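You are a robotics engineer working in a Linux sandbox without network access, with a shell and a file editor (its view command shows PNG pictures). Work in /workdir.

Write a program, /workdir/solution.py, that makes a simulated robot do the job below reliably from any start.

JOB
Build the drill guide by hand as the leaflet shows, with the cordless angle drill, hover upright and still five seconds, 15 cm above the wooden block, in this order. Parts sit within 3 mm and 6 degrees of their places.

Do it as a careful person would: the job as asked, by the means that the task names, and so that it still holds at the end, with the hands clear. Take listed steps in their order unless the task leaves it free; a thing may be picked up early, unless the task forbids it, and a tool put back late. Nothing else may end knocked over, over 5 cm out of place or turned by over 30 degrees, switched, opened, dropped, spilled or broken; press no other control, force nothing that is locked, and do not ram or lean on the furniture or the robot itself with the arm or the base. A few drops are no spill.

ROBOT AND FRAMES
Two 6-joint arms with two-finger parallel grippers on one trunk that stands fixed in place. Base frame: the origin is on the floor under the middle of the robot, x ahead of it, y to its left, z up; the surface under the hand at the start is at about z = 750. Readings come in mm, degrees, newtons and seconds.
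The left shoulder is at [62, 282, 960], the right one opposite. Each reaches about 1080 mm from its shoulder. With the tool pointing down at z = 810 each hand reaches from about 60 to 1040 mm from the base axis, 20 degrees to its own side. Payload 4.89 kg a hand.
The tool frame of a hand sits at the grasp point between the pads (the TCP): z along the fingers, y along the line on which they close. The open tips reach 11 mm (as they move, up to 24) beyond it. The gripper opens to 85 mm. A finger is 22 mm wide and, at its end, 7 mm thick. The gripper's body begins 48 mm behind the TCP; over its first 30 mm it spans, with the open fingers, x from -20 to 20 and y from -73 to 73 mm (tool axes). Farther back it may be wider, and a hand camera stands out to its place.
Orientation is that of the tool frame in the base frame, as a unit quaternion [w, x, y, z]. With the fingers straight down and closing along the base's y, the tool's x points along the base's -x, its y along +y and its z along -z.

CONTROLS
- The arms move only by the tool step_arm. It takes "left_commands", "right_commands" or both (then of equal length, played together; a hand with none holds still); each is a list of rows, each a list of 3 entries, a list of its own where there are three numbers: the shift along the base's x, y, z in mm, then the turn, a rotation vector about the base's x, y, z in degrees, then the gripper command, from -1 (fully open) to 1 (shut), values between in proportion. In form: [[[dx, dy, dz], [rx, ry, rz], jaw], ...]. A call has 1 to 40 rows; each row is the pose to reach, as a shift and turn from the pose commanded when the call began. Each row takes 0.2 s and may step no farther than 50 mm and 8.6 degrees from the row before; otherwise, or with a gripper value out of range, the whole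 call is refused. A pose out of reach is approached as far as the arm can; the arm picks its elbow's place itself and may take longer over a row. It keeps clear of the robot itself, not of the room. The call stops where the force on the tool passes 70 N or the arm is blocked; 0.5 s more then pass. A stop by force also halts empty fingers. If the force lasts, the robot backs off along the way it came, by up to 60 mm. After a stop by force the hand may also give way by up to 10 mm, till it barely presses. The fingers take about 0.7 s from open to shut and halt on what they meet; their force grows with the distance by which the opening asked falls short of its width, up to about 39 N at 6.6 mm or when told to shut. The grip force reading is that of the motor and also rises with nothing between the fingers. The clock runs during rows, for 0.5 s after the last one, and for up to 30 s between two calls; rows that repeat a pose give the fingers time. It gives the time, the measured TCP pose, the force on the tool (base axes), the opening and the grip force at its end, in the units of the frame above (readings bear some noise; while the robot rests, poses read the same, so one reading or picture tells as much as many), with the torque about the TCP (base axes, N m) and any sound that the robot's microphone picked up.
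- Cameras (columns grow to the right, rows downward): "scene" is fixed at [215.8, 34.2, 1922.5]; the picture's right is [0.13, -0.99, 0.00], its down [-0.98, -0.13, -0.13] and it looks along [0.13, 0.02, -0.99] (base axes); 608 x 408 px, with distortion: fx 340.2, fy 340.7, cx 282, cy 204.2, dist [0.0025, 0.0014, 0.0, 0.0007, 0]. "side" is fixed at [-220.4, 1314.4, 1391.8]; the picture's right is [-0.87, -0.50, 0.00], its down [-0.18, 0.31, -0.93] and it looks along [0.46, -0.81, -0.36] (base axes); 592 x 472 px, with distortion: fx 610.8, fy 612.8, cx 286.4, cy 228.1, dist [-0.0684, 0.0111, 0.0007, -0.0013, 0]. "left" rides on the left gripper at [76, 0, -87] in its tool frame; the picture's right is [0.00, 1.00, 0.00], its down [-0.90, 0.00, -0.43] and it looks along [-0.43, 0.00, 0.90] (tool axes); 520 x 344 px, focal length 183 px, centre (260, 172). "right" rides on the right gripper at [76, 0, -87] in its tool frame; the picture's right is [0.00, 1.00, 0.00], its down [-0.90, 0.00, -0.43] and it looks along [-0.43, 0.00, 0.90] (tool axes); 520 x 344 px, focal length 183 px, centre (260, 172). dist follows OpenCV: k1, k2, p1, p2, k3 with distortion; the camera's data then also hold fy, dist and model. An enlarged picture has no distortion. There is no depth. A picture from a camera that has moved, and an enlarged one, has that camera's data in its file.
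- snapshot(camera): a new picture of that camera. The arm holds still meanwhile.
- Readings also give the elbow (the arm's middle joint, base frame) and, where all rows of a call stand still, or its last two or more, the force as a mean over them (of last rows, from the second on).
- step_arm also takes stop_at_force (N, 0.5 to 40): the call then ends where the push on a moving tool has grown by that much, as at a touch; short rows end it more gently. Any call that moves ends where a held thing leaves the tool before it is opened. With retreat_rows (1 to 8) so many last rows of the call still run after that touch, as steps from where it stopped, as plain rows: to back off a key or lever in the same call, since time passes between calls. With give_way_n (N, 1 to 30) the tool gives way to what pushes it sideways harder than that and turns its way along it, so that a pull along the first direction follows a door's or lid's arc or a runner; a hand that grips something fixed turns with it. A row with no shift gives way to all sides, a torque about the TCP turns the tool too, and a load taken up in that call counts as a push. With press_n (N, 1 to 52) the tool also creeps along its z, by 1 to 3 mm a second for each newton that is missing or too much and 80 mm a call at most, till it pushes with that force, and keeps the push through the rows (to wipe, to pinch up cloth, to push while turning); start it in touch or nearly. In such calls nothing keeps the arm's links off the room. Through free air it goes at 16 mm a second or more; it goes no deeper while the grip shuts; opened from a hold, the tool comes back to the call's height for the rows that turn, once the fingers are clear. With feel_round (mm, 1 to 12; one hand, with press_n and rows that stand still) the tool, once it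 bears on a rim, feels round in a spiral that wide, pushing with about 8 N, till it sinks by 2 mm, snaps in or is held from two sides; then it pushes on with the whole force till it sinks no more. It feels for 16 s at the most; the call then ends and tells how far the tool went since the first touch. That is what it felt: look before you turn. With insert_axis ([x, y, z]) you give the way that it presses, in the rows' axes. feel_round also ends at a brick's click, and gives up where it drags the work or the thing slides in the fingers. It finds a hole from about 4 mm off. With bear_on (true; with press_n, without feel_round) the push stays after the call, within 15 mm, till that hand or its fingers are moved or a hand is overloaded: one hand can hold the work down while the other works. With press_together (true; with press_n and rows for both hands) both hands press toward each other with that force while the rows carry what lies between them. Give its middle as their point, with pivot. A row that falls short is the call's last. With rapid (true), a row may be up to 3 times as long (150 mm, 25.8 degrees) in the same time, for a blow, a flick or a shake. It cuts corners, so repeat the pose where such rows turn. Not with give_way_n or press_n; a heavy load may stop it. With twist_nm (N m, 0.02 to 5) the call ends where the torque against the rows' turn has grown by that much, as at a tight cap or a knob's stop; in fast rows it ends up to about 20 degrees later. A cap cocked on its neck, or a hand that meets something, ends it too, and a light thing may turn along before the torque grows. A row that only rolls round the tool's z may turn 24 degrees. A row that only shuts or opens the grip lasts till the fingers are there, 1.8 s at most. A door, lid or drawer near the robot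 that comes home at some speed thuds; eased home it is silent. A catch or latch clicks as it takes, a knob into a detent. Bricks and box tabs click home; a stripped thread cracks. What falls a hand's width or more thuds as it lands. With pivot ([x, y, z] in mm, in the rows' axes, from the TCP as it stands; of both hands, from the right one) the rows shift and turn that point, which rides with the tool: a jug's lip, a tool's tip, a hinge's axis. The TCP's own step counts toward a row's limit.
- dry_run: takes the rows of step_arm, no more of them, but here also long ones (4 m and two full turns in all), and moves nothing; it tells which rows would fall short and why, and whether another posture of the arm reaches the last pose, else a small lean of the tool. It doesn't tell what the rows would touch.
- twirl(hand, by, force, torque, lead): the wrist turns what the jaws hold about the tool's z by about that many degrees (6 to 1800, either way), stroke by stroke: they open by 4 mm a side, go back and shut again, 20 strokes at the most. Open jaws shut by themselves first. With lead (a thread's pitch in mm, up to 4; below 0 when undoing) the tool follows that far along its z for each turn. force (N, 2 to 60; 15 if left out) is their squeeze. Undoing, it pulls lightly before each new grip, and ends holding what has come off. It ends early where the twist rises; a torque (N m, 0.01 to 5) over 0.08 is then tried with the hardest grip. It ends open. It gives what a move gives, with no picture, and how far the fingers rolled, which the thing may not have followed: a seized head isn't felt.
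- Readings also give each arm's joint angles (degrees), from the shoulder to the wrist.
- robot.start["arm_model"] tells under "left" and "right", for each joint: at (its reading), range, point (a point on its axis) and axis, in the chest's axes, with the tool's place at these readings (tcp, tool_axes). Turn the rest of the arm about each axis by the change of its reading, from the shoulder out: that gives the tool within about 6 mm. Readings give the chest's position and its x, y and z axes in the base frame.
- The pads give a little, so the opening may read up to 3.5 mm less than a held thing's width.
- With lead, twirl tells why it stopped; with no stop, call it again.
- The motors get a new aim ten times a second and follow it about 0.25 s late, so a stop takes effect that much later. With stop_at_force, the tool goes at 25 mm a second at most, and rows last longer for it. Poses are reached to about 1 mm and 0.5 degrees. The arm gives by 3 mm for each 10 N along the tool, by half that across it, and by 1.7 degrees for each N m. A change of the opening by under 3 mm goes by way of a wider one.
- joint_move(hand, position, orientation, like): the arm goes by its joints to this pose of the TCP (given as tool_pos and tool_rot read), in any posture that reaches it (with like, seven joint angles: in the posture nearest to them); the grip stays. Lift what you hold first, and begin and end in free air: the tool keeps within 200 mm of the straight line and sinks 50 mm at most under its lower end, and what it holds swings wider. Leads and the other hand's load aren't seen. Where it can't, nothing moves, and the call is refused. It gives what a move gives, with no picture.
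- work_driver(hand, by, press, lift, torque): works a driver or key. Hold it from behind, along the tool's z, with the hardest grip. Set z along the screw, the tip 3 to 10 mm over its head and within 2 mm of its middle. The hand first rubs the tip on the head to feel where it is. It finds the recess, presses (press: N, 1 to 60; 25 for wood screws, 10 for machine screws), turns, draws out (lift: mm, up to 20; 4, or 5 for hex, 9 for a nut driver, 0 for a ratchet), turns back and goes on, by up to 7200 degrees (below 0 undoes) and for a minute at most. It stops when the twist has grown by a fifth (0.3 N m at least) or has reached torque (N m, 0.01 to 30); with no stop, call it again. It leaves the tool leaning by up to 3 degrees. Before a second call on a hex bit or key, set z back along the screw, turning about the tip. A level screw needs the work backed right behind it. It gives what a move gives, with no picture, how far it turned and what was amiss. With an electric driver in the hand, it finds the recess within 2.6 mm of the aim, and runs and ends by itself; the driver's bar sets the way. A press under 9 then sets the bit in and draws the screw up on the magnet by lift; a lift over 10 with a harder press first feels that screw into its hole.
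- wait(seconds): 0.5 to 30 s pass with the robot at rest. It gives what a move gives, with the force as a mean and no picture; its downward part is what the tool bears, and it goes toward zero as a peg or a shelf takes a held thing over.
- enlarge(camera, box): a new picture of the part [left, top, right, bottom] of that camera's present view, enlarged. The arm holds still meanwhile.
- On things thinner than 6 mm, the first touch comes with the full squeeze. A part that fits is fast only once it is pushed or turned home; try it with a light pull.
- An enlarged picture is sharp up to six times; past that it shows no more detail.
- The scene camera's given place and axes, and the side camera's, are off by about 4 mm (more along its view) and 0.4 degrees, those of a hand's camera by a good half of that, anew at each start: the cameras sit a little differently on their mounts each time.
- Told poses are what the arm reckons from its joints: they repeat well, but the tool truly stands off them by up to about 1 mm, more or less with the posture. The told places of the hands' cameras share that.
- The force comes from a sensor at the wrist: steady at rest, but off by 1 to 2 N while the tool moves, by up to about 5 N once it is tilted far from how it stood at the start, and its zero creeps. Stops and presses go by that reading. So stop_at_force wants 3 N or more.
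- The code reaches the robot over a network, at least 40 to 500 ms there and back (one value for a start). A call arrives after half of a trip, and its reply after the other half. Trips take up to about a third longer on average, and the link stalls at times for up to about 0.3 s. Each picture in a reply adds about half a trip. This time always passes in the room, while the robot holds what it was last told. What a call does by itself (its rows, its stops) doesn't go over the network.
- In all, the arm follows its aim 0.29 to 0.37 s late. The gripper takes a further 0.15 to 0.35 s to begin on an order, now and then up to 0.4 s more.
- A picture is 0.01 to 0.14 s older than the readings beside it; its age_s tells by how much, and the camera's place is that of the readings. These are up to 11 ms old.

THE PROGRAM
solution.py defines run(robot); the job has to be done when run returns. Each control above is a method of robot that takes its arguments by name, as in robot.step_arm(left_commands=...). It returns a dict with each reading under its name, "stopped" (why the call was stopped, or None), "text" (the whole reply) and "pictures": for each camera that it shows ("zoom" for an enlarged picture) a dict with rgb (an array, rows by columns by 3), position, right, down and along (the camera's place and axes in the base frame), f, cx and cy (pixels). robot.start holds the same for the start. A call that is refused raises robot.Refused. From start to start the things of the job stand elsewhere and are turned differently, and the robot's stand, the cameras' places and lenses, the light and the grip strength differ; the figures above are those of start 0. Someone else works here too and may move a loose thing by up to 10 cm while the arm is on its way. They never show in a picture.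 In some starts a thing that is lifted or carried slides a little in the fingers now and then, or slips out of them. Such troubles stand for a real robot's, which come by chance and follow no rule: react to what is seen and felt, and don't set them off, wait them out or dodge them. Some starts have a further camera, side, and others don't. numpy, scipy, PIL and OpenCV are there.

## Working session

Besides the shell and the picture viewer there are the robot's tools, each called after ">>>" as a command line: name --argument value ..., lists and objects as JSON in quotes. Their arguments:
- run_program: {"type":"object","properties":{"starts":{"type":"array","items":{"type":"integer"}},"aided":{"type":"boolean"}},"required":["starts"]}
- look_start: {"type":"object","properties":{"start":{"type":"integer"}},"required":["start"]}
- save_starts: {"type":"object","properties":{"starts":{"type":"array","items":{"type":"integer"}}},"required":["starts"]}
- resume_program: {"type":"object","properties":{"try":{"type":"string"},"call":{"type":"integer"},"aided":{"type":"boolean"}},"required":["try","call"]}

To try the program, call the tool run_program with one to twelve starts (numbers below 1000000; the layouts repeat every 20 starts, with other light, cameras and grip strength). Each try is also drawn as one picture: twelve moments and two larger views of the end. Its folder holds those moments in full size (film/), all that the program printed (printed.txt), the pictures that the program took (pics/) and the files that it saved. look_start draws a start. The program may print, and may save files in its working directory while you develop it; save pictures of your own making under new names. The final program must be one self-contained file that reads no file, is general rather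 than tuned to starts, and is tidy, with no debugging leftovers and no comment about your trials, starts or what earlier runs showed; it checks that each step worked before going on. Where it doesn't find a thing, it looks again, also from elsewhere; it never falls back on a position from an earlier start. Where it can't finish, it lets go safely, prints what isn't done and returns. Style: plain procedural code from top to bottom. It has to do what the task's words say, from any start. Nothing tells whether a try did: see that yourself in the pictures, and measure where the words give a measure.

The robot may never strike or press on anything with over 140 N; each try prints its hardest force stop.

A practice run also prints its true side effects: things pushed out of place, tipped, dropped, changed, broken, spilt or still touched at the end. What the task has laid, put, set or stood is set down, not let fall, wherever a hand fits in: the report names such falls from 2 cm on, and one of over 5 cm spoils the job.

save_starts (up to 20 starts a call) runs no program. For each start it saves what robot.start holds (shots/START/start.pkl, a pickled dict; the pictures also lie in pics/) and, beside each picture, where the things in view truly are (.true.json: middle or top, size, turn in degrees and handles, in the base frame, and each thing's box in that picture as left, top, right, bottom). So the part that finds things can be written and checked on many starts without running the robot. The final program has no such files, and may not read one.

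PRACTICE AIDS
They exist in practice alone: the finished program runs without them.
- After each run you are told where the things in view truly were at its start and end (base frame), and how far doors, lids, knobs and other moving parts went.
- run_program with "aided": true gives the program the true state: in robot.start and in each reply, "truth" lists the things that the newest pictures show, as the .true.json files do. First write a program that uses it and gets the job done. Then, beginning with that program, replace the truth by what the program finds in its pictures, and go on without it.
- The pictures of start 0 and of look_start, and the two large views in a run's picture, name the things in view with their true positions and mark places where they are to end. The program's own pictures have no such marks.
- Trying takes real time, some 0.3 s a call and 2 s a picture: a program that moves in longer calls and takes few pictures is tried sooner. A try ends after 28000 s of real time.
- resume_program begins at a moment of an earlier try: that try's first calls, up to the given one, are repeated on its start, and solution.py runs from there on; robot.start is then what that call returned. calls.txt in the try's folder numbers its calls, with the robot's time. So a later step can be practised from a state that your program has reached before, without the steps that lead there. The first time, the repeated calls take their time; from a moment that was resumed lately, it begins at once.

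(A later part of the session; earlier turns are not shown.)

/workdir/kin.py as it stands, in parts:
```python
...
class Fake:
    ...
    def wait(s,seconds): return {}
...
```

>>> run_program --starts '[102,103,105,107,109,112,114,115,116,117,118,119]'

```text
start 102: the program ran to its end; ended at 531 s after 213 calls; force stops 0; side effects: none; picture: runs/014_start102/film.png
truly, at the start (base frame, mm): guide post middle [655.0, 124.0, 799.0], turned 40.0 degrees; guide post middle [639.0, -97.0, 799.0], turned 118.0 degrees; guide bar middle [313.0, -71.0, 785.0], turned 100.0 degrees; gold drill bushing middle [411.0, -217.0, 779.0], turned 175.0 degrees; black drill bushing middle [548.0, -85.0, 779.0], turned 39.0 degrees; gold drill bushing middle [554.0, -170.0, 779.0], turned 20.0 degrees; cordless angle drill middle [678.0, 12.0, 956.0], turned -65.0 degrees; wooden block middle [506.0, 208.0, 806.0], turned 90.0 degrees; gold drill bit middle [705.0, -45.0, 1074.0], turned -36.0 degrees; drill chuck middle [687.0, -6.0, 1074.0], turned to -0.0 degrees (shut 0.0, open 360.0); drill direction switch middle [675.0, 20.0, 974.0], slid to -0.0 (shut -5.0, open 5.0); drill trigger middle [680.0, 8.0, 941.0], slid to -0.0 (shut 0.0, open 7.0); masking tape strip middle [752.0, 409.0, 750.0], turned 170.0 degrees; plywood sheet middle [532.0, -9.0, 756.0], turned 90.0 degrees; two amp-hour battery pack middle [679.0, 10.0, 798.0], turned -65.0 degrees; guide parts board middle [335.0, -60.0, 781.0], turned -90.0 degrees
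truly, at the end (base frame, mm): guide post middle [601.0, 219.0, 858.0], turned 101.0 degrees; guide post middle [448.0, 219.0, 858.0], turned -167.0 degrees; guide bar middle [525.0, 219.0, 878.0], turned 180.0 degrees; gold drill bushing middle [563.0, 219.0, 880.0], turned -125.0 degrees; black drill bushing middle [526.0, 219.0, 880.0], turned 69.0 degrees; gold drill bushing middle [488.0, 220.0, 880.0], turned 50.0 degrees; cordless angle drill middle [678.0, 12.0, 956.0], turned -65.0 degrees; wooden block middle [507.0, 207.0, 806.0], turned 90.0 degrees; drill guide leaflet middle [533.0, 598.0, 883.0], turned -91.0 degrees
truly, parts that move: drill chuck turns from 0 (shut) to 360 (open) degrees: -0 at the start, -0 to -0 on the way, -0 at the end; drill direction switch slides from -5 (shut) to 5 (open) mm: -0 at the start, -0 to -0 on the way, -0 at the end; drill trigger slides from 0 (shut) to 7 (open) mm: -0 at the start, -0 to -0 on the way, -0 at the end; sliding clamp jaw slides from 0 (shut) to 135 (open) mm: 41.7 at the start, 41.7 to 41.7 on the way, 41.7 at the end; clamp pump lever turns from 0 (shut) to 19 (open) degrees: -0 at the start, -0 to -0 on the way, -0 at the end
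The guide is built, and the drill has hovered over the block.

start 103: the program ran to its end; ended at 490 s after 226 calls; force stops 0; side effects: none; picture: runs/014_start103/film.png
truly, at the start (base frame, mm): guide post middle [572.0, -21.0, 799.0], turned -52.0 degrees; guide post middle [533.0, -249.0, 799.0], turned -16.0 degrees; guide bar middle [302.0, -132.0, 773.0], turned -83.0 degrees; gold drill bushing middle [636.0, -98.0, 779.0], turned 106.0 degrees; black drill bushing middle [460.0, -262.0, 779.0], turned 46.0 degrees; gold drill bushing middle [643.0, -162.0, 779.0], turned -71.0 degrees; cordless angle drill middle [728.0, -137.0, 956.0], turned -65.0 degrees; wooden block middle [556.0, 58.0, 806.0], turned 90.0 degrees; gold drill bit middle [755.0, -195.0, 1074.0], turned -36.0 degrees; drill chuck middle [737.0, -156.0, 1074.0], turned to -0.0 degrees (shut 0.0, open 360.0); drill direction switch middle [725.0, -130.0, 974.0], slid to -0.0 (shut -5.0, open 5.0); drill trigger middle [730.0, -141.0, 941.0], slid to -0.0 (shut 0.0, open 7.0); bar clamp middle [424.0, 155.0, 681.0], turned 152.0 degrees
truly, at the end (base frame, mm): guide post middle [499.0, 70.0, 858.0], turned 9.0 degrees; guide post middle [651.0, 70.0, 858.0], turned 74.0 degrees; guide bar middle [576.0, 69.0, 878.0], turned 0.0 degrees; gold drill bushing middle [614.0, 69.0, 880.0], turned 105.0 degrees; black drill bushing middle [575.0, 69.0, 880.0], turned 45.0 degrees; gold drill bushing middle [538.0, 69.0, 880.0], turned -72.0 degrees; cordless angle drill middle [728.0, -138.0, 956.0], turned -65.0 degrees; wooden block middle [557.0, 58.0, 806.0], turned 90.0 degrees; drill guide leaflet middle [553.0, 439.0, 883.0], turned -98.0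 degrees
truly, parts that move: drill chuck turns from 0 (shut) to 360 (open) degrees: -0 at the start, -0 to -0 on the way, 0 at the end; drill direction switch slides from -5 (shut) to 5 (open) mm: -0 at the start, -0 to -0 on the way, 0 at the end; drill trigger slides from 0 (shut) to 7 (open) mm: -0 at the start, -0 to -0 on the way, -0 at the end; sliding clamp jaw slides from 0 (shut) to 135 (open) mm: 41.7 at the start, 41.7 to 41.7 on the way, 41.7 at the end; clamp pump lever turns from 0 (shut) to 19 (open) degrees: -0 at the start, -0 to -0 on the way, -0 at the end
The guide is built, and the drill has hovered over the block.

start 105: the program ran to its end; ended at 584 s after 213 calls; force stops 0; side effects: none; picture: runs/014_start105/film.png
truly, at the start (base frame, mm): guide post middle [660.0, 98.0, 799.0], turned -29.0 degrees; guide post middle [628.0, -69.0, 799.0], turned 177.0 degrees; guide bar middle [374.0, 22.0, 776.0], turned -142.0 degrees; gold drill bushing middle [711.0, -9.0, 779.0], turned 172.0 degrees; black drill bushing middle [721.0, 85.0, 779.0], turned -109.0 degrees; gold drill bushing middle [739.0, -62.0, 779.0], turned 90.0 degrees; cordless angle drill middle [806.0, -153.0, 956.0], turned -110.0 degrees; wooden block middle [823.0, 107.0, 806.0], turned 45.0 degrees; gold drill bit middle [785.0, -212.0, 1074.0], turned -80.0 degrees; drill chuck middle [800.0, -172.0, 1074.0], turned to -0.0 degrees (shut 0.0, open 360.0); drill direction switch middle [809.0, -145.0, 974.0], slid to -0.0 (shut -5.0, open 5.0); drill trigger middle [805.0, -157.0, 941.0], slid to -0.0 (shut 0.0, open 7.0); guide parts board middle [513.0, 39.0, 781.0], turned -135.0 degrees; plywood sheet middle [688.0, -64.0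, 756.0], turned 45.0 degrees; two amp-hour battery pack middle [806.0, -155.0, 798.0], turned -110.0 degrees
truly, at the end (base frame, mm): guide post middle [898.0, 49.0, 858.0], turned -43.0 degrees; guide post middle [790.0, 156.0, 858.0], turned -153.0 degrees; guide bar middle [844.0, 103.0, 878.0], turned -45.0 degrees; gold drill bushing middle [817.0, 130.0, 880.0], turned 143.0 degrees; black drill bushing middle [844.0, 103.0, 880.0], turned -79.0 degrees; gold drill bushing middle [871.0, 77.0, 880.0], turned 75.0 degrees; cordless angle drill middle [806.0, -152.0, 956.0], turned -110.0 degrees; wooden block middle [823.0, 107.0, 806.0], turned 45.0 degrees
truly, parts that move: drill chuck turns from 0 (shut) to 360 (open) degrees: -0 at the start, -0 to -0 on the way, 0 at the end; drill direction switch slides from -5 (shut) to 5 (open) mm: -0 at the start, -0 to -0 on the way, 0 at the end; drill trigger slides from 0 (shut) to 7 (open) mm: -0 at the start, -0 to -0 on the way, -0 at the end; sliding clamp jaw slides from 0 (shut) to 135 (open) mm: 41.7 at the start, 41.7 to 41.7 on the way, 41.7 at the end; clamp pump lever turns from 0 (shut) to 19 (open) degrees: -0 at the start, -0 to -0 on the way, -0 at the end
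The guide is built, and the drill has hovered over the block.

start 107: the program ran to its end; ended at 612 s after 242 calls; force stops 0; side effects: none; picture: runs/014_start107/film.png
truly, at the start (base frame, mm): guide post middle [569.0, -184.0, 799.0], turned -144.0 degrees; guide post middle [498.0, -71.0, 799.0], turned 80.0 degrees; guide bar middle [337.0, -13.0, 784.0], turned 119.0 degrees; gold drill bushing middle [534.0, -16.0, 779.0], turned -21.0 degrees; black drill bushing middle [527.0, 110.0, 779.0], turned 16.0 degrees; gold drill bushing middle [669.0, -93.0, 779.0], turned 54.0 degrees; cordless angle drill middle [728.0, 12.0, 956.0], turned -65.0 degrees; wooden block middle [556.0, 208.0, 806.0], turned 90.0 degrees; gold drill bit middle [755.0, -45.0, 1074.0], turned -35.0 degrees; drill chuck middle [737.0, -6.0, 1074.0], turned to -0.0 degrees (shut 0.0, open 360.0); drill direction switch middle [725.0, 20.0, 974.0], slid to -0.0 (shut -5.0, open 5.0); drill trigger middle [730.0, 8.0, 941.0], slid to -0.0 (shut 0.0, open 7.0); bar clamp middle [424.0, 305.0, 681.0], turned 152.0 degrees; guide parts board middle [385.0, -60.0, 781.0], turned -90.0 degrees; drill guide leaflet middle [559.0, 580.0, 883.0], turned -85.0 degrees; plywood sheet middle [582.0, -9.0, 756.0], turned 90.0 degrees
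truly, at the end (base frame, mm): guide post middle [498.0, 220.0, 858.0], turned -125.0 degrees; guide post middle [651.0, 219.0, 858.0], turned 155.0 degrees; guide bar middle [574.0, 219.0, 878.0], turned -1.0 degrees; gold drill bushing middle [612.0, 219.0, 880.0], turned 8.0 degrees; black drill bushing middle [574.0, 220.0, 880.0], turned 15.0 degrees; gold drill bushing middle [536.0, 219.0, 880.0], turned 114.0 degrees; cordless angle drill middle [728.0, 12.0, 956.0], turned -65.0 degrees; wooden block middle [557.0, 207.0, 806.0], turned 90.0 degrees; drill guide leaflet middle [559.0, 580.0, 883.0], turned -85.0 degrees
truly, parts that move: drill chuck turns from 0 (shut) to 360 (open) degrees: -0 at the start, -0 to -0 on the way, 0 at the end; drill direction switch slides from -5 (shut) to 5 (open) mm: -0 at the start, -0 to -0 on the way, 0 at the end; drill trigger slides from 0 (shut) to 7 (open) mm: -0 at the start, -0 to -0 on the way, -0 at the end; sliding clamp jaw slides from 0 (shut) to 135 (open) mm: 41.7 at the start, 41.7 to 41.7 on the way, 41.7 at the end; clamp pump lever turns from 0 (shut) to 19 (open) degrees: -0 at the start, -0 to -0 on the way, -0 at the end
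Trouble: the bar slipped out
The guide is built, and the drill has hovered over the block.

start 109: the program ran to its end; ended at 579 s after 212 calls; force stops 0; side effects: none; picture: runs/014_start109/film.png
truly, at the start (base frame, mm): guide post middle [527.0, 37.0, 799.0], turned -21.0 degrees; guide post middle [509.0, 84.0, 799.0], turned -59.0 degrees; guide bar middle [330.0, -102.0, 784.0], turned -74.0 degrees; gold drill bushing middle [589.0, -156.0, 779.0], turned -21.0 degrees; black drill bushing middle [427.0, -215.0, 779.0], turned 163.0 degrees; gold drill bushing middle [639.0, 102.0, 779.0], turned -123.0 degrees; cordless angle drill middle [728.0, 12.0, 956.0], turned -65.0 degrees; wooden block middle [556.0, 208.0, 806.0], turned 90.0 degrees; gold drill bit middle [755.0, -45.0, 1074.0], turned -35.0 degrees; drill chuck middle [737.0, -6.0, 1074.0], turned to -0.0 degrees (shut 0.0, open 360.0); drill direction switch middle [725.0, 20.0, 974.0], slid to -0.0 (shut -5.0, open 5.0); drill trigger middle [730.0, 8.0, 941.0], slid to -0.0 (shut 0.0, open 7.0); bar clamp middle [424.0, 305.0, 681.0], turned 152.0 degrees
truly, at the end (base frame, mm): guide post middle [651.0, 219.0, 858.0], turned -21.0 degrees; guide post middle [498.0, 220.0, 858.0], turned -59.0 degrees; guide bar middle [575.0, 219.0, 878.0], turned 0.0 degrees; gold drill bushing middle [613.0, 219.0, 880.0], turned 24.0 degrees; black drill bushing middle [575.0, 219.0, 880.0], turned -122.0 degrees; gold drill bushing middle [537.0, 219.0, 880.0], turned -168.0 degrees; cordless angle drill middle [728.0, 13.0, 956.0], turned -65.0 degrees; wooden block middle [557.0, 207.0, 806.0], turned 90.0 degrees; drill guide leaflet middle [560.0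, 602.0, 883.0], turned -88.0 degrees
truly, parts that move: drill chuck turns from 0 (shut) to 360 (open) degrees: -0 at the start, -0 to -0 on the way, 0 at the end; drill direction switch slides from -5 (shut) to 5 (open) mm: -0 at the start, -0 to -0 on the way, 0 at the end; drill trigger slides from 0 (shut) to 7 (open) mm: -0 at the start, -0 to -0 on the way, -0 at the end; sliding clamp jaw slides from 0 (shut) to 135 (open) mm: 41.7 at the start, 41.7 to 41.7 on the way, 41.7 at the end; clamp pump lever turns from 0 (shut) to 19 (open) degrees: -0 at the start, -0 to -0 on the way, -0 at the end
The guide is built, and the drill has hovered over the block.

start 112: the program ran to its end; ended at 809 s after 337 calls; force stops 0; side effects: none; picture: runs/014_start112/film.png
truly, at the start (base frame, mm): guide post middle [587.0, 16.0, 799.0], turned -179.0 degrees; guide post middle [549.0, 116.0, 799.0], turned -124.0 degrees; guide bar middle [335.0, -172.0, 779.0], turned 76.0 degrees; gold drill bushing middle [645.0, -132.0, 779.0], turned -57.0 degrees; black drill bushing middle [506.0, -231.0, 779.0], turned -32.0 degrees; gold drill bushing middle [688.0, -89.0, 779.0], turned 176.0 degrees; cordless angle drill middle [728.0, 12.0, 956.0], turned -65.0 degrees; wooden block middle [556.0, 208.0, 806.0], turned 90.0 degrees; drill chuck middle [737.0, -6.0, 1074.0], turned to -0.0 degrees (shut 0.0, open 360.0); drill direction switch middle [725.0, 20.0, 974.0], slid to -0.0 (shut -5.0, open 5.0); gold drill bit middle [755.0, -45.0, 1074.0], turned -35.0 degrees; drill trigger middle [730.0, 8.0, 941.0], slid to -0.0 (shut 0.0, open 7.0); guide parts board middle [385.0, -60.0, 781.0], turned -90.0 degrees; bar clamp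 middle [424.0, 305.0, 681.0], turned 152.0 degrees
truly, at the end (base frame, mm): guide post middle [651.0, 220.0, 858.0], turned -84.0 degrees; guide post middle [499.0, 220.0, 858.0], turned -89.0 degrees; guide bar middle [575.0, 220.0, 878.0], turned 180.0 degrees; gold drill bushing middle [614.0, 220.0, 880.0], turned -19.0 degrees; black drill bushing middle [575.0, 220.0, 880.0], turned 5.0 degrees; gold drill bushing middle [538.0, 221.0, 880.0], turned 118.0 degrees; cordless angle drill middle [729.0, 12.0, 956.0], turned -65.0 degrees; wooden block middle [557.0, 208.0, 806.0], turned 90.0 degrees; drill guide leaflet middle [575.0, 589.0, 883.0], turned -83.0 degrees
truly, parts that move: drill chuck turns from 0 (shut) to 360 (open) degrees: -0 at the start, -0 to -0 on the way, 0 at the end; drill direction switch slides from -5 (shut) to 5 (open) mm: -0 at the start, -0 to -0 on the way, 0 at the end; drill trigger slides from 0 (shut) to 7 (open) mm: -0 at the start, -0 to -0 on the way, -0 at the end; sliding clamp jaw slides from 0 (shut) to 135 (open) mm: 41.7 at the start, 41.7 to 41.7 on the way, 41.7 at the end; clamp release button slides from 0 (shut) to 5 (open) mm: -0 at the start, -0 to -0 on the way, -0 at the end; clamp pump lever turns from 0 (shut) to 19 (open) degrees: -0 at the start, -0 to -0 on the way, -0 at the end
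Trouble: the post slipped out
Trouble: the black bushing slipped out
Trouble: the black bushing slipped out
Trouble: the fingers missed the gold bushing
The guide is built, and the drill has hovered over the block.

start 114: the program ran to its end; ended at 548 s after 226 calls; force stops 0; side effects: none; picture: runs/014_start114/film.png
truly, at the start (base frame, mm): guide post middle [534.0, -86.0, 799.0], turned 140.0 degrees; guide post middle [439.0, -24.0, 799.0], turned 81.0 degrees; guide bar middle [314.0, -188.0, 783.0], turned -94.0 degrees; gold drill bushing middle [444.0, -268.0, 779.0], turned -23.0 degrees; black drill bushing middle [419.0, -76.0, 779.0], turned -140.0 degrees; gold drill bushing middle [421.0, -206.0, 779.0], turned -113.0 degrees; cordless angle drill middle [678.0, -38.0, 956.0], turned -65.0 degrees; wooden block middle [506.0, 158.0, 806.0], turned 90.0 degrees; gold drill bit middle [705.0, -95.0, 1074.0], turned -35.0 degrees; drill chuck middle [687.0, -56.0, 1074.0], turned to -0.0 degrees (shut 0.0, open 360.0); drill direction switch middle [675.0, -30.0, 974.0], slid to -0.0 (shut -5.0, open 5.0); guide parts board middle [335.0, -110.0, 781.0], turned -90.0 degrees; plywood sheet middle [532.0, -59.0, 756.0], turned 90.0 degrees; two amp-hour battery pack middle [679.0, -40.0, 798.0], turned -65.0 degrees; bar clamp middle [374.0, 255.0, 681.0], turned 152.0 degrees
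truly, at the end (base frame, mm): guide post middle [448.0, 169.0, 858.0], turned 156.0 degrees; guide post middle [601.0, 170.0, 858.0], turned 83.0 degrees; guide bar middle [524.0, 170.0, 878.0], turned 0.0 degrees; gold drill bushing middle [486.0, 169.0, 880.0], turned 15.0 degrees; black drill bushing middle [524.0, 170.0, 880.0], turned -94.0 degrees; gold drill bushing middle [562.0, 170.0, 880.0], turned -67.0 degrees; cordless angle drill middle [674.0, -51.0, 956.0], turned -46.0 degrees; wooden block middle [507.0, 158.0, 806.0], turned 90.0 degrees; drill guide leaflet middle [518.0, 521.0, 883.0], turned -86.0 degrees
truly, parts that move: drill chuck turns from 0 (shut) to 360 (open) degrees: -0 at the start, -0 to -0 on the way, 0 at the end; drill direction switch slides from -5 (shut) to 5 (open) mm: -0 at the start, -0 to -0 on the way, 0 at the end; drill trigger slides from 0 (shut) to 7 (open) mm: -0 at the start, -0 to -0 on the way, -0 at the end; sliding clamp jaw slides from 0 (shut) to 135 (open) mm: 41.7 at the start, 41.7 to 41.7 on the way, 41.7 at the end; clamp pump lever turns from 0 (shut) to 19 (open) degrees: -0 at the start, -0 to -0 on the way, -0 at the end
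Trouble: the drill isn't seen where it was put back
The guide is built, and the drill has hovered over the block.

start 115: the program ran to its end; ended at 619 s after 286 calls; force stops 0; side effects: none; picture: runs/014_start115/film.png
truly, at the start (base frame, mm): guide post middle [569.0, -99.0, 799.0], turned -146.0 degrees; guide post middle [537.0, -265.0, 799.0], turned 26.0 degrees; guide bar middle [298.0, -11.0, 772.0], turned 98.0 degrees; gold drill bushing middle [620.0, -198.0, 779.0], turned -6.0 degrees; black drill bushing middle [467.0, -10.0, 779.0], turned -22.0 degrees; gold drill bushing middle [576.0, -148.0, 779.0], turned 46.0 degrees; cordless angle drill middle [728.0, -38.0, 956.0], turned -65.0 degrees; wooden block middle [585.0, 110.0, 806.0], turned -85.0 degrees; gold drill bit middle [755.0, -95.0, 1074.0], turned -35.0 degrees; drill chuck middle [737.0, -56.0, 1074.0], turned to -0.0 degrees (shut 0.0, open 360.0); drill direction switch middle [725.0, -30.0, 974.0], slid to -0.0 (shut -5.0, open 5.0); bar clamp middle [424.0, 255.0, 681.0], turned 152.0 degrees; drill guide leaflet middle [563.0, 557.0, 883.0], turned -80.0 degrees; guide parts board middle [385.0, -110.0, 781.0], turned -90.0 degrees; masking tape strip middle [802.0, 359.0, 750.0], turned 170.0 degrees; plywood sheet middle [582.0, -59.0, 756.0], turned 90.0 degrees
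truly, at the end (base frame, mm): guide post middle [644.0, 103.0, 858.0], turned 160.0 degrees; guide post middle [492.0, 90.0, 858.0], turned 61.0 degrees; guide bar middle [568.0, 96.0, 878.0], turned -175.0 degrees; gold drill bushing middle [606.0, 99.0, 880.0], turned -16.0 degrees; black drill bushing middle [568.0, 96.0, 880.0], turned -61.0 degrees; gold drill bushing middle [530.0, 93.0, 880.0], turned 50.0 degrees; cordless angle drill middle [728.0, -38.0, 956.0], turned -65.0 degrees; wooden block middle [585.0, 110.0, 806.0], turned -85.0 degrees; drill guide leaflet middle [563.0, 557.0, 883.0], turned -80.0 degrees
truly, parts that move: drill chuck turns from 0 (shut) to 360 (open) degrees: -0 at the start, -0 to -0 on the way, 0 at the end; drill direction switch slides from -5 (shut) to 5 (open) mm: -0 at the start, -0 to -0 on the way, 0 at the end; drill trigger slides from 0 (shut) to 7 (open) mm: -0 at the start, -0 to -0 on the way, -0 at the end; sliding clamp jaw slides from 0 (shut) to 135 (open) mm: 41.7 at the start, 41.7 to 41.7 on the way, 41.7 at the end; clamp pump lever turns from 0 (shut) to 19 (open) degrees: -0 at the start, -0 to -0 on the way, -0 at the end
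Trouble: the gold bushing slipped out
Trouble: the gold bushing isn't where it was seen
The guide is built, and the drill has hovered over the block.

start 116: the program ran to its end; ended at 679 s after 280 calls; force stops 0; side effects: none; picture: runs/014_start116/film.png
truly, at the start (base frame, mm): guide post middle [548.0, -105.0, 799.0], turned 8.0 degrees; guide post middle [402.0, 43.0, 799.0], turned -157.0 degrees; guide bar middle [300.0, -110.0, 785.0], turned -90.0 degrees; gold drill bushing middle [591.0, -74.0, 779.0], turned 146.0 degrees; black drill bushing middle [421.0, -48.0, 779.0], turned 98.0 degrees; gold drill bushing middle [509.0, -104.0, 779.0], turned 76.0 degrees; cordless angle drill middle [678.0, -38.0, 956.0], turned -65.0 degrees; wooden block middle [506.0, 158.0, 806.0], turned 90.0 degrees; gold drill bit middle [705.0, -95.0, 1074.0], turned -36.0 degrees; drill chuck middle [687.0, -56.0, 1074.0], turned to -0.0 degrees (shut 0.0, open 360.0); drill direction switch middle [675.0, -30.0, 974.0], slid to -0.0 (shut -5.0, open 5.0); drill trigger middle [680.0, -42.0, 941.0], slid to -0.0 (shut 0.0, open 7.0); bar clamp middle [374.0, 255.0, 681.0], turned 152.0 degrees; guide parts board middle [335.0, -110.0, 781.0], turned -90.0 degrees; plywood sheet middle [532.0, -59.0, 756.0], turned 90.0 degrees
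truly, at the end (base frame, mm): guide post middle [601.0, 169.0, 858.0], turned 23.0 degrees; guide post middle [449.0, 170.0, 858.0], turned -135.0 degrees; guide bar middle [525.0, 170.0, 878.0], turned 0.0 degrees; gold drill bushing middle [563.0, 170.0, 880.0], turned 160.0 degrees; black drill bushing middle [525.0, 170.0, 880.0], turned 143.0 degrees; gold drill bushing middle [487.0, 171.0, 880.0], turned 89.0 degrees; cordless angle drill middle [659.0, -55.0, 956.0], turned -61.0 degrees; wooden block middle [507.0, 158.0, 806.0], turned 90.0 degrees; drill guide leaflet middle [531.0, 558.0, 883.0], turned -96.0 degrees
truly, parts that move: drill chuck turns from 0 (shut) to 360 (open) degrees: -0 at the start, -0 to -0 on the way, 0 at the end; drill direction switch slides from -5 (shut) to 5 (open) mm: -0 at the start, -0.1 to -0 on the way, -0.1 at the end; drill trigger slides from 0 (shut) to 7 (open) mm: -0 at the start, -0 to 0.3 on the way, -0 at the end; sliding clamp jaw slides from 0 (shut) to 135 (open) mm: 41.7 at the start, 41.7 to 41.7 on the way, 41.7 at the end
Trouble: the fingers missed the gold bushing
Trouble: the gold bushing slipped out
Trouble: the drill isn't seen where it was put back
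The guide is built, and the drill has hovered over the block.

start 117: the program ran to its end; ended at 511 s after 212 calls; force stops 0; side effects: none; picture: runs/014_start117/film.png
truly, at the start (base frame, mm): guide post middle [534.0, 4.0, 799.0], turned 124.0 degrees; guide post middle [638.0, 48.0, 799.0], turned 15.0 degrees; guide bar middle [331.0, 42.0, 785.0], turned -77.0 degrees; gold drill bushing middle [586.0, 45.0, 779.0], turned -42.0 degrees; black drill bushing middle [484.0, -101.0, 779.0], turned -114.0 degrees; gold drill bushing middle [626.0, -27.0, 779.0], turned 147.0 degrees; cordless angle drill middle [728.0, 62.0, 956.0], turned -65.0 degrees; wooden block middle [556.0, 258.0, 806.0], turned 90.0 degrees; gold drill bit middle [755.0, 5.0, 1074.0], turned -36.0 degrees; drill chuck middle [737.0, 44.0, 1074.0], turned to 0.0 degrees (shut 0.0, open 360.0); drill direction switch middle [725.0, 70.0, 974.0], slid to -0.0 (shut -5.0, open 5.0); drill trigger middle [730.0, 58.0, 941.0], slid to -0.0 (shut 0.0, open 7.0); drill guide leaflet middle [523.0, 644.0, 883.0], turned -90.0 degrees; bar clamp middle [424.0, 355.0, 681.0], turned 152.0 degrees; guide parts board middle [385.0, -10.0, 781.0], turned -90.0 degrees; masking tape strip middle [802.0, 459.0, 750.0], turned 170.0 degrees
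truly, at the end (base frame, mm): guide post middle [651.0, 270.0, 858.0], turned 94.0 degrees; guide post middle [498.0, 269.0, 858.0], turned 75.0 degrees; guide bar middle [574.0, 270.0, 878.0], turned 0.0 degrees; gold drill bushing middle [612.0, 270.0, 880.0], turned -71.0 degrees; black drill bushing middle [574.0, 270.0, 880.0], turned -68.0 degrees; gold drill bushing middle [536.0, 269.0, 880.0], turned -153.0 degrees; cordless angle drill middle [728.0, 62.0, 956.0], turned -65.0 degrees; wooden block middle [557.0, 257.0, 806.0], turned 90.0 degrees; drill guide leaflet middle [523.0, 644.0, 883.0], turned -90.0 degrees
truly, parts that move: drill chuck turns from 0 (shut) to 360 (open) degrees: 0 at the start, 0 to 0 on the way, 0 at the end; drill direction switch slides from -5 (shut) to 5 (open) mm: -0 at the start, -0 to -0 on the way, 0 at the end; drill trigger slides from 0 (shut) to 7 (open) mm: -0 at the start, -0 to -0 on the way, -0 at the end; sliding clamp jaw slides from 0 (shut) to 135 (open) mm: 41.7 at the start, 41.7 to 41.7 on the way, 41.7 at the end
The guide is built, and the drill has hovered over the block.

start 118: the program ran to its end; ended at 843 s after 310 calls; force stops 0; side effects: none; picture: runs/014_start118/film.png
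truly, at the start (base frame, mm): guide post middle [618.0, -103.0, 799.0], turned -169.0 degrees; guide post middle [524.0, -83.0, 799.0], turned 115.0 degrees; guide bar middle [285.0, 54.0, 779.0], turned -92.0 degrees; gold drill bushing middle [377.0, -195.0, 779.0], turned 93.0 degrees; black drill bushing middle [442.0, -182.0, 779.0], turned 27.0 degrees; gold drill bushing middle [361.0, 80.0, 779.0], turned 17.0 degrees; cordless angle drill middle [678.0, 12.0, 956.0], turned -65.0 degrees; wooden block middle [569.0, 150.0, 806.0], turned 91.0 degrees; drill chuck middle [687.0, -6.0, 1074.0], turned to -0.0 degrees (shut 0.0, open 360.0); drill direction switch middle [675.0, 20.0, 974.0], slid to -0.0 (shut -5.0, open 5.0); gold drill bit middle [705.0, -45.0, 1074.0], turned -36.0 degrees; drill trigger middle [680.0, 8.0, 941.0], slid to -0.0 (shut 0.0, open 7.0); two amp-hour battery pack middle [679.0, 10.0, 798.0], turned -65.0 degrees; plywood sheet middle [532.0, -9.0, 756.0], turned 90.0 degrees; bar clamp middle [374.0, 305.0, 681.0], turned 152.0 degrees
truly, at the end (base frame, mm): guide post middle [663.0, 164.0, 858.0], turned -108.0 degrees; guide post middle [510.0, 161.0, 858.0], turned 141.0 degrees; guide bar middle [586.0, 163.0, 878.0], turned -179.0 degrees; gold drill bushing middle [549.0, 162.0, 880.0], turned 48.0 degrees; black drill bushing middle [586.0, 163.0, 880.0], turned 75.0 degrees; gold drill bushing middle [624.0, 164.0, 880.0], turned -27.0 degrees; cordless angle drill middle [677.0, 12.0, 956.0], turned -64.0 degrees; wooden block middle [569.0, 150.0, 806.0], turned 91.0 degrees; drill guide leaflet middle [527.0, 578.0, 883.0], turned -93.0 degrees
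truly, parts that move: drill chuck turns from 0 (shut) to 360 (open) degrees: -0 at the start, -0 to -0 on the way, 0 at the end; drill direction switch slides from -5 (shut) to 5 (open) mm: -0 at the start, -0 to -0 on the way, 0 at the end; drill trigger slides from 0 (shut) to 7 (open) mm: -0 at the start, -0 to -0 on the way, -0 at the end; sliding clamp jaw slides from 0 (shut) to 135 (open) mm: 41.7 at the start, 41.7 to 41.7 on the way, 41.7 at the end
Trouble: the black bushing has been moved
Trouble: the black bushing slipped out
Trouble: the bar isn't where it was
The guide is built, and the drill has hovered over the block.

start 119: the program ran to its end; ended at 622 s after 261 calls; force stops 0; side effects: none; picture: runs/014_start119/film.png
truly, at the start (base frame, mm): guide post middle [511.0, -99.0, 799.0], turned -90.0 degrees; guide post middle [563.0, -37.0, 799.0], turned -170.0 degrees; guide bar middle [349.0, -132.0, 785.0], turned 88.0 degrees; gold drill bushing middle [511.0, -24.0, 779.0], turned 63.0 degrees; black drill bushing middle [609.0, 16.0, 779.0], turned 69.0 degrees; gold drill bushing middle [575.0, -129.0, 779.0], turned 83.0 degrees; cordless angle drill middle [728.0, -87.0, 956.0], turned -65.0 degrees; wooden block middle [556.0, 108.0, 806.0], turned 90.0 degrees; gold drill bit middle [755.0, -145.0, 1074.0], turned -36.0 degrees; drill chuck middle [737.0, -106.0, 1074.0], turned to -0.0 degrees (shut 0.0, open 360.0); drill direction switch middle [725.0, -80.0, 974.0], slid to -0.0 (shut -5.0, open 5.0); guide parts board middle [385.0, -160.0, 781.0], turned -90.0 degrees; plywood sheet middle [582.0, -108.0, 756.0], turned 90.0 degrees; bar clamp middle [424.0, 205.0, 681.0], turned 152.0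 degrees; two amp-hour battery pack middle [729.0, -90.0, 798.0], turned -65.0 degrees
truly, at the end (base frame, mm): guide post middle [650.0, 120.0, 858.0], turned -105.0 degrees; guide post middle [499.0, 120.0, 858.0], turned -170.0 degrees; guide bar middle [574.0, 121.0, 878.0], turned -180.0 degrees; gold drill bushing middle [613.0, 121.0, 880.0], turned 138.0 degrees; black drill bushing middle [575.0, 121.0, 880.0], turned 85.0 degrees; gold drill bushing middle [536.0, 120.0, 880.0], turned 143.0 degrees; cordless angle drill middle [728.0, -88.0, 956.0], turned -65.0 degrees; wooden block middle [556.0, 108.0, 806.0], turned 90.0 degrees; drill guide leaflet middle [552.0, 503.0, 883.0], turned -90.0 degrees
truly, parts that move: drill chuck turns from 0 (shut) to 360 (open) degrees: -0 at the start, -0 to -0 on the way, 0 at the end; drill direction switch slides from -5 (shut) to 5 (open) mm: -0 at the start, -0 to -0 on the way, 0 at the end; drill trigger slides from 0 (shut) to 7 (open) mm: -0 at the start, -0 to -0 on the way, -0 at the end; sliding clamp jaw slides from 0 (shut) to 135 (open) mm: 41.7 at the start, 41.7 to 41.7 on the way, 41.7 at the end; clamp pump lever turns from 0 (shut) to 19 (open) degrees: -0 at the start, -0 to -0 on the way, -0 at the end
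Trouble: the fingers missed the black bushing
The guide is built, and the drill has hovered over the block.
```

```bash
cd /workdir && cp solution.py good_014.py; cat tile.py; tail -32 runs/014_start114/calls.txt | tr '\n' ';'; ls runs/014_start114/pics | grep png | tail -22 | tr '\n' ' '; echo; tail -36 runs/014_start116/calls.txt | tr '\n' ';';  ls runs/014_start116/pics | grep png | tail -24 | tr '\n' ' '
```

```text
import cv2,sys,numpy as np,os
def tile(ims,out='v/a.png',cols=3,w=600,names=None):
    L=[]
    h=max(int(w*i.shape[0]/i.shape[1]) for i in ims)
    for k,i in enumerate(ims):
        j=cv2.resize(i,(w,int(w*i.shape[0]/i.shape[1])),interpolation=cv2.INTER_CUBIC if w>i.shape[1] else cv2.INTER_AREA)
        if j.ndim==2: j=cv2.cvtColor(j,cv2.COLOR_GRAY2BGR)
        o=np.zeros((h,w,3),np.uint8); o[:j.shape[0]]=j
        if names: cv2.putText(o,str(names[k]),(4,16),0,.55,(0,0,0),3); cv2.putText(o,str(names[k]),(4,16),0,.55,(0,255,255),1)
        L.append(o)
    while len(L)%cols: L.append(np.zeros((h,w,3),np.uint8))
    cv2.imwrite(out,np.vstack([np.hstack(L[i:i+cols]) for i in range(0,len(L),cols)]))
if __name__=='__main__':
    cols,w=int(sys.argv[1]),int(sys.argv[2]); fs=sys.argv[3:]
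    tile([cv2.imread(f) for f in fs],cols=cols,w=w,names=[os.path.basename(f)[:-4] for f in fs])
195 458.1 s enlarge;196 461.8 s step_arm;197 465.9 s step_arm;198 466.0 s enlarge;199 469.8 s step_arm;200 470.0 s enlarge;201 476.7 s step_arm;202 484.3 s wait;203 484.4 s enlarge;204 490.8 s step_arm;205 491.0 s enlarge;206 495.7 s step_arm;207 498.5 s step_arm;208 500.7 s step_arm;209 500.8 s enlarge;210 501.0 s enlarge;211 503.4 s step_arm;212 504.9 s step_arm;213 509.9 s step_arm;214 510.1 s enlarge;215 514.5 s step_arm;216 514.6 s enlarge;217 517.7 s step_arm;218 517.8 s enlarge;219 521.3 s step_arm;220 521.4 s enlarge;221 534.0 s step_arm;222 534.1 s enlarge;223 538.6 s step_arm;224 538.8 s enlarge;225 543.1 s step_arm;226 547.5 s step_arm;207_zoom.png 209_zoom.png 211_zoom.png 217_zoom.png 219_zoom.png 221_zoom.png 224_zoom.png 226_zoom.png 229_zoom.png 230_zoom.png 234_zoom.png 236_zoom.png 239_zoom.png 242_zoom.png 246_zoom.png 247_zoom.png 251_zoom.png 253_zoom.png 256_zoom.png 258_zoom.png 260_zoom.png 262_zoom.png 
245 573.4 s enlarge;246 576.3 s step_arm;247 585.1 s step_arm;248 585.2 s enlarge;249 585.3 s enlarge;250 588.9 s step_arm;251 593.0 s step_arm;252 593.0 s enlarge;253 597.3 s step_arm;254 597.4 s enlarge;255 603.6 s step_arm;256 611.2 s wait;257 611.2 s enlarge;258 617.4 s step_arm;259 617.5 s enlarge;260 620.9 s step_arm;261 623.5 s step_arm;262 625.6 s step_arm;263 625.7 s enlarge;264 625.8 s enlarge;265 628.1 s step_arm;266 629.5 s step_arm;267 636.6 s step_arm;268 636.7 s enlarge;269 641.4 s step_arm;270 641.5 s enlarge;271 644.5 s step_arm;272 644.5 s enlarge;273 647.9 s step_arm;274 647.9 s enlarge;275 663.8 s step_arm;276 663.9 s enlarge;277 666.2 s step_arm;278 666.2 s enlarge;279 674.0 s step_arm;280 678.5 s step_arm;261_zoom.png 264_zoom.png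 266_zoom.png 268_zoom.png 270_zoom.png 276_zoom.png 278_zoom.png 280_zoom.png 282_zoom.png 284_zoom.png 288_zoom.png 289_zoom.png 292_zoom.png 294_zoom.png 297_zoom.png 300_zoom.png 304_zoom.png 305_zoom.png 309_zoom.png 311_zoom.png 313_zoom.png 315_zoom.png 318_zoom.png 320_zoom.png 
```

```bash
cd /workdir && python3 tile.py 4 440 $(for n in 234 239 242 246; do echo runs/014_start114/pics/${n}_zoom.png; done) $(for n in 247 229 230 251; do echo runs/014_start114/pics/${n}_zoom.png; done) $(for n in 292 297 300 304 305 288 289 309; do echo runs/014_start116/pics/${n}_zoom.png; done)
```

```text
(no output)
```

View /workdir/v/a.png

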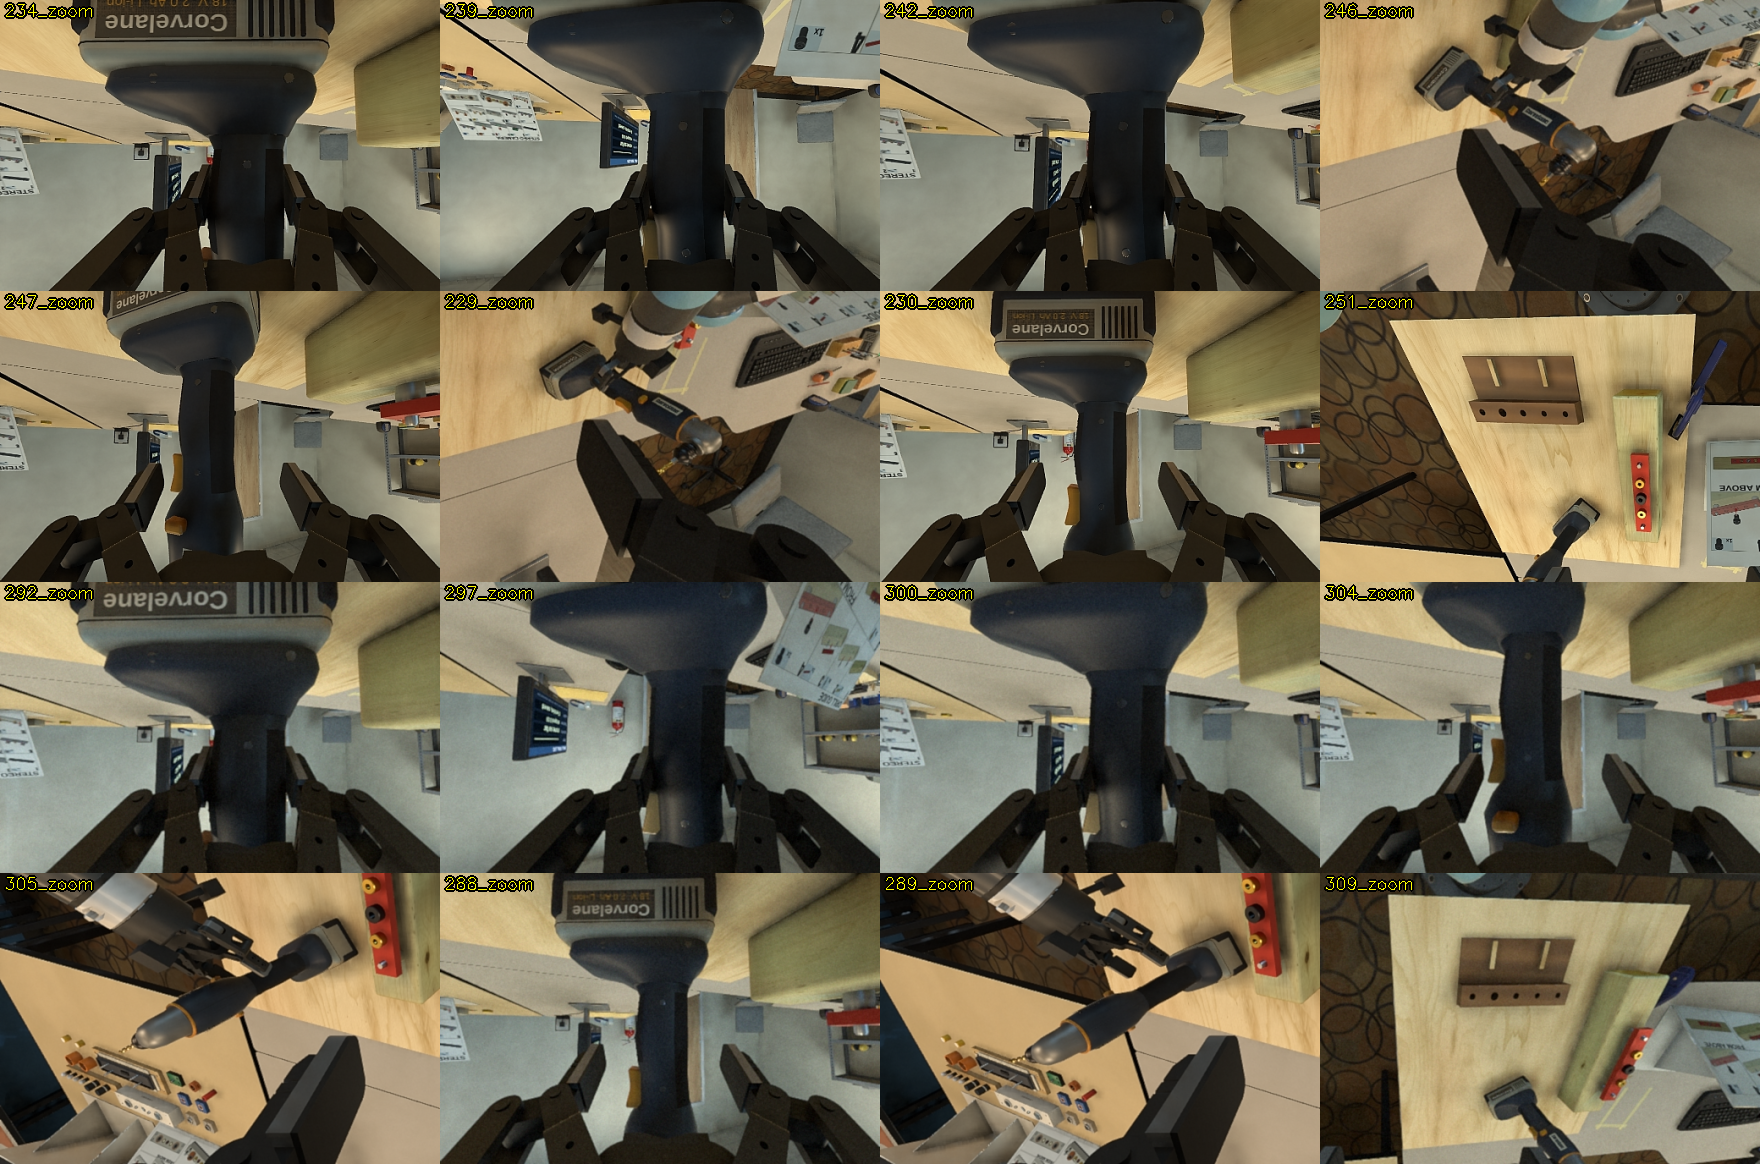

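```bash
cd /workdir && cat > solution.py <<'EOF'
def run(robot):
    r = robot.start
    print({k: r[k] for k in r if "grip" in k or "force" in k or "torque" in k or "tool" in k}, r.get("stopped"))
    for _ in range(2):
        for t in robot.snapshot(camera="scene")["truth"] + robot.snapshot(camera="left")["truth"] + robot.snapshot(camera="right")["truth"]:
            if t["name"] == "cordless angle drill":
                print({k: t[k] for k in ("centre", "yaw", "tilt", "foot_top_z")}); break
        r = robot.wait(seconds=5)
EOF
```

```text
(no output)
```

>>> resume_program --try "014_start114" --call 201 --aided true

```text
start 114: the program ran to its end; ended at 489 s after 8 calls; force stops 0; side effects: drill trigger is still touched; picture: runs/015_start114/film.png
truly, at the start (base frame, mm): guide post middle [534.0, -86.0, 799.0], turned 140.0 degrees; guide post middle [439.0, -24.0, 799.0], turned 81.0 degrees; guide bar middle [314.0, -188.0, 783.0], turned -94.0 degrees; gold drill bushing middle [444.0, -268.0, 779.0], turned -23.0 degrees; black drill bushing middle [419.0, -76.0, 779.0], turned -140.0 degrees; gold drill bushing middle [421.0, -206.0, 779.0], turned -113.0 degrees; cordless angle drill middle [678.0, -38.0, 956.0], turned -65.0 degrees; wooden block middle [506.0, 158.0, 806.0], turned 90.0 degrees; gold drill bit middle [705.0, -95.0, 1074.0], turned -35.0 degrees; drill chuck middle [687.0, -56.0, 1074.0], turned to -0.0 degrees (shut 0.0, open 360.0); drill direction switch middle [675.0, -30.0, 974.0], slid to -0.0 (shut -5.0, open 5.0); guide parts board middle [335.0, -110.0, 781.0], turned -90.0 degrees; plywood sheet middle [532.0, -59.0, 756.0], turned 90.0 degrees; two amp-hour battery pack middle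 [679.0, -40.0, 798.0], turned -65.0 degrees; bar clamp middle [374.0, 255.0, 681.0], turned 152.0 degrees
truly, at the end (base frame, mm): guide post middle [448.0, 169.0, 858.0], turned 156.0 degrees; guide post middle [601.0, 170.0, 858.0], turned 83.0 degrees; guide bar middle [524.0, 170.0, 878.0], turned 0.0 degrees; gold drill bushing middle [486.0, 169.0, 880.0], turned 15.0 degrees; black drill bushing middle [524.0, 170.0, 880.0], turned -94.0 degrees; gold drill bushing middle [562.0, 170.0, 880.0], turned -67.0 degrees; cordless angle drill middle [510.0, 163.0, 1194.0], turned -75.0 degrees; wooden block middle [507.0, 158.0, 806.0], turned 90.0 degrees; drill trigger middle [509.0, 158.0, 1180.0], slid to -0.0 (shut 0.0, open 7.0); drill direction switch middle [511.0, 172.0, 1212.0], slid to 0.0 (shut -5.0, open 5.0); two amp-hour battery pack middle [486.0, 153.0, 1039.0], turned -75.0 degrees; drill chuck middle [533.0, 149.0, 1311.0], turned to 0.0 degrees (shut 0.0, open 360.0); gold drill bit middle [544.0, 108.0, 1311.0], turned -163.0 degrees; bar clamp middle [374.0, 255.0, 681.0], turned 152.0 degrees
truly, parts that move: drill chuck turns from 0 (shut) to 360 (open) degrees: -0 at the start, -0 to -0 on the way, 0 at the end; drill direction switch slides from -5 (shut) to 5 (open) mm: -0 at the start, -0 to -0 on the way, 0 at the end; sliding clamp jaw slides from 0 (shut) to 135 (open) mm: 41.7 at the start, 41.7 to 41.7 on the way, 41.7 at the end; clamp pump lever turns from 0 (shut) to 19 (open) degrees: -0 at the start, -0 to -0 on the way, -0 at the end; drill trigger slides from 0 (shut) to 7 (open) mm: -0 at the start, -0 to -0 on the way, -0 at the end
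{'left_tool_pos': [498.7, 179.5, 1149.4], 'left_tool_rot': [0.498, -0.069, 0.864, 0.037], 'left_force': [1.4, -1.4, -16.4], 'left_torque': [0.29, -0.01, 0.2], 'left_grip_width': 49.9, 'left_gripper_force': 27.0, 'right_tool_pos': [420.8, -499.7, 1241.6], 'right_tool_rot': [0.001, -0.001, 0.982, 0.19], 'right_force': [-0.7, 0.6, -1.0], 'right_torque': [0.02, -0.08, -0.01], 'right_grip_width': 85.3, 'right_gripper_force': 0.1, "left joints allow a turn about the tool's z of": [190.0, -150.0]} None
{'centre': [510.0, 163.0, 1194.0], 'yaw': -75.0, 'tilt': 9, 'foot_top_z': [1053.0, 1336.0]}
{'centre': [510.0, 163.0, 1194.0], 'yaw': -75.0, 'tilt': 9, 'foot_top_z': [1053.0, 1336.0]}
```

>>> resume_program --try "014_start116" --call 255 --aided true

```text
start 116: the program ran to its end; ended at 616 s after 8 calls; force stops 0; side effects: drill trigger is still touched; picture: runs/016_start116/film.png
truly, at the start (base frame, mm): guide post middle [548.0, -105.0, 799.0], turned 8.0 degrees; guide post middle [402.0, 43.0, 799.0], turned -157.0 degrees; guide bar middle [300.0, -110.0, 785.0], turned -90.0 degrees; gold drill bushing middle [591.0, -74.0, 779.0], turned 146.0 degrees; black drill bushing middle [421.0, -48.0, 779.0], turned 98.0 degrees; gold drill bushing middle [509.0, -104.0, 779.0], turned 76.0 degrees; cordless angle drill middle [678.0, -38.0, 956.0], turned -65.0 degrees; wooden block middle [506.0, 158.0, 806.0], turned 90.0 degrees; gold drill bit middle [705.0, -95.0, 1074.0], turned -36.0 degrees; drill chuck middle [687.0, -56.0, 1074.0], turned to -0.0 degrees (shut 0.0, open 360.0); drill direction switch middle [675.0, -30.0, 974.0], slid to -0.0 (shut -5.0, open 5.0); drill trigger middle [680.0, -42.0, 941.0], slid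 to -0.0 (shut 0.0, open 7.0); bar clamp middle [374.0, 255.0, 681.0], turned 152.0 degrees; guide parts board middle [335.0, -110.0, 781.0], turned -90.0 degrees; plywood sheet middle [532.0, -59.0, 756.0], turned 90.0 degrees
truly, at the end (base frame, mm): guide post middle [601.0, 169.0, 858.0], turned 23.0 degrees; guide post middle [449.0, 170.0, 858.0], turned -135.0 degrees; guide bar middle [525.0, 170.0, 878.0], turned 0.0 degrees; gold drill bushing middle [563.0, 170.0, 880.0], turned 160.0 degrees; black drill bushing middle [525.0, 170.0, 880.0], turned 143.0 degrees; gold drill bushing middle [487.0, 171.0, 880.0], turned 89.0 degrees; cordless angle drill middle [521.0, 172.0, 1164.0], turned -51.0 degrees; wooden block middle [507.0, 158.0, 806.0], turned 90.0 degrees; drill trigger middle [520.0, 167.0, 1150.0], slid to -0.0 (shut 0.0, open 7.0); drill direction switch middle [519.0, 181.0, 1182.0], slid to 0.0 (shut -5.0, open 5.0); two amp-hour battery pack middle [490.0, 149.0, 1011.0], turned -51.0 degrees; drill chuck middle [557.0, 172.0, 1279.0], turned to 0.0 degrees (shut 0.0, open 360.0); gold drill bit middle [584.0, 138.0, 1278.0], turned -147.0 degrees; bar clamp middle [374.0, 255.0, 681.0], turned 152.0 degrees; drill guide leaflet middle [531.0, 558.0, 883.0], turned -96.0 degrees; plywood sheet middle [532.0, -58.0, 756.0], turned 90.0 degrees
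truly, parts that move: drill chuck turns from 0 (shut) to 360 (open) degrees: -0 at the start, -0 to -0 on the way, 0 at the end; drill direction switch slides from -5 (shut) to 5 (open) mm: -0 at the start, -0 to -0 on the way, 0 at the end; drill trigger slides from 0 (shut) to 7 (open) mm: -0 at the start, -0 to 0.3 on the way, -0 at the end; sliding clamp jaw slides from 0 (shut) to 135 (open) mm: 41.7 at the start, 41.7 to 41.7 on the way, 41.7 at the end
{'left_tool_pos': [420.6, 499.7, 1243.1], 'left_tool_rot': [0.0, -0.001, 0.982, -0.189], 'left_force': [0.2, -0.9, 0.3], 'left_torque': [0.16, -0.03, -0.03], 'left_grip_width': 85.1, 'left_gripper_force': 0.0, 'right_tool_pos': [496.1, 180.0, 1124.8], 'right_tool_rot': [0.483, -0.223, 0.836, 0.132], 'right_force': [-1.7, -1.3, -15.0], 'right_torque': [0.21, 0.05, 0.03], 'right_grip_width': 49.6, 'right_gripper_force': 27.8, "right joints allow a turn about the tool's z of": [160.0, -180.0]} None
{'centre': [521.0, 173.0, 1165.0], 'yaw': -51.0, 'tilt': 14, 'foot_top_z': [1022.0, 1308.0]}
{'centre': [521.0, 172.0, 1164.0], 'yaw': -51.0, 'tilt': 14, 'foot_top_z': [1021.0, 1307.0]}
```

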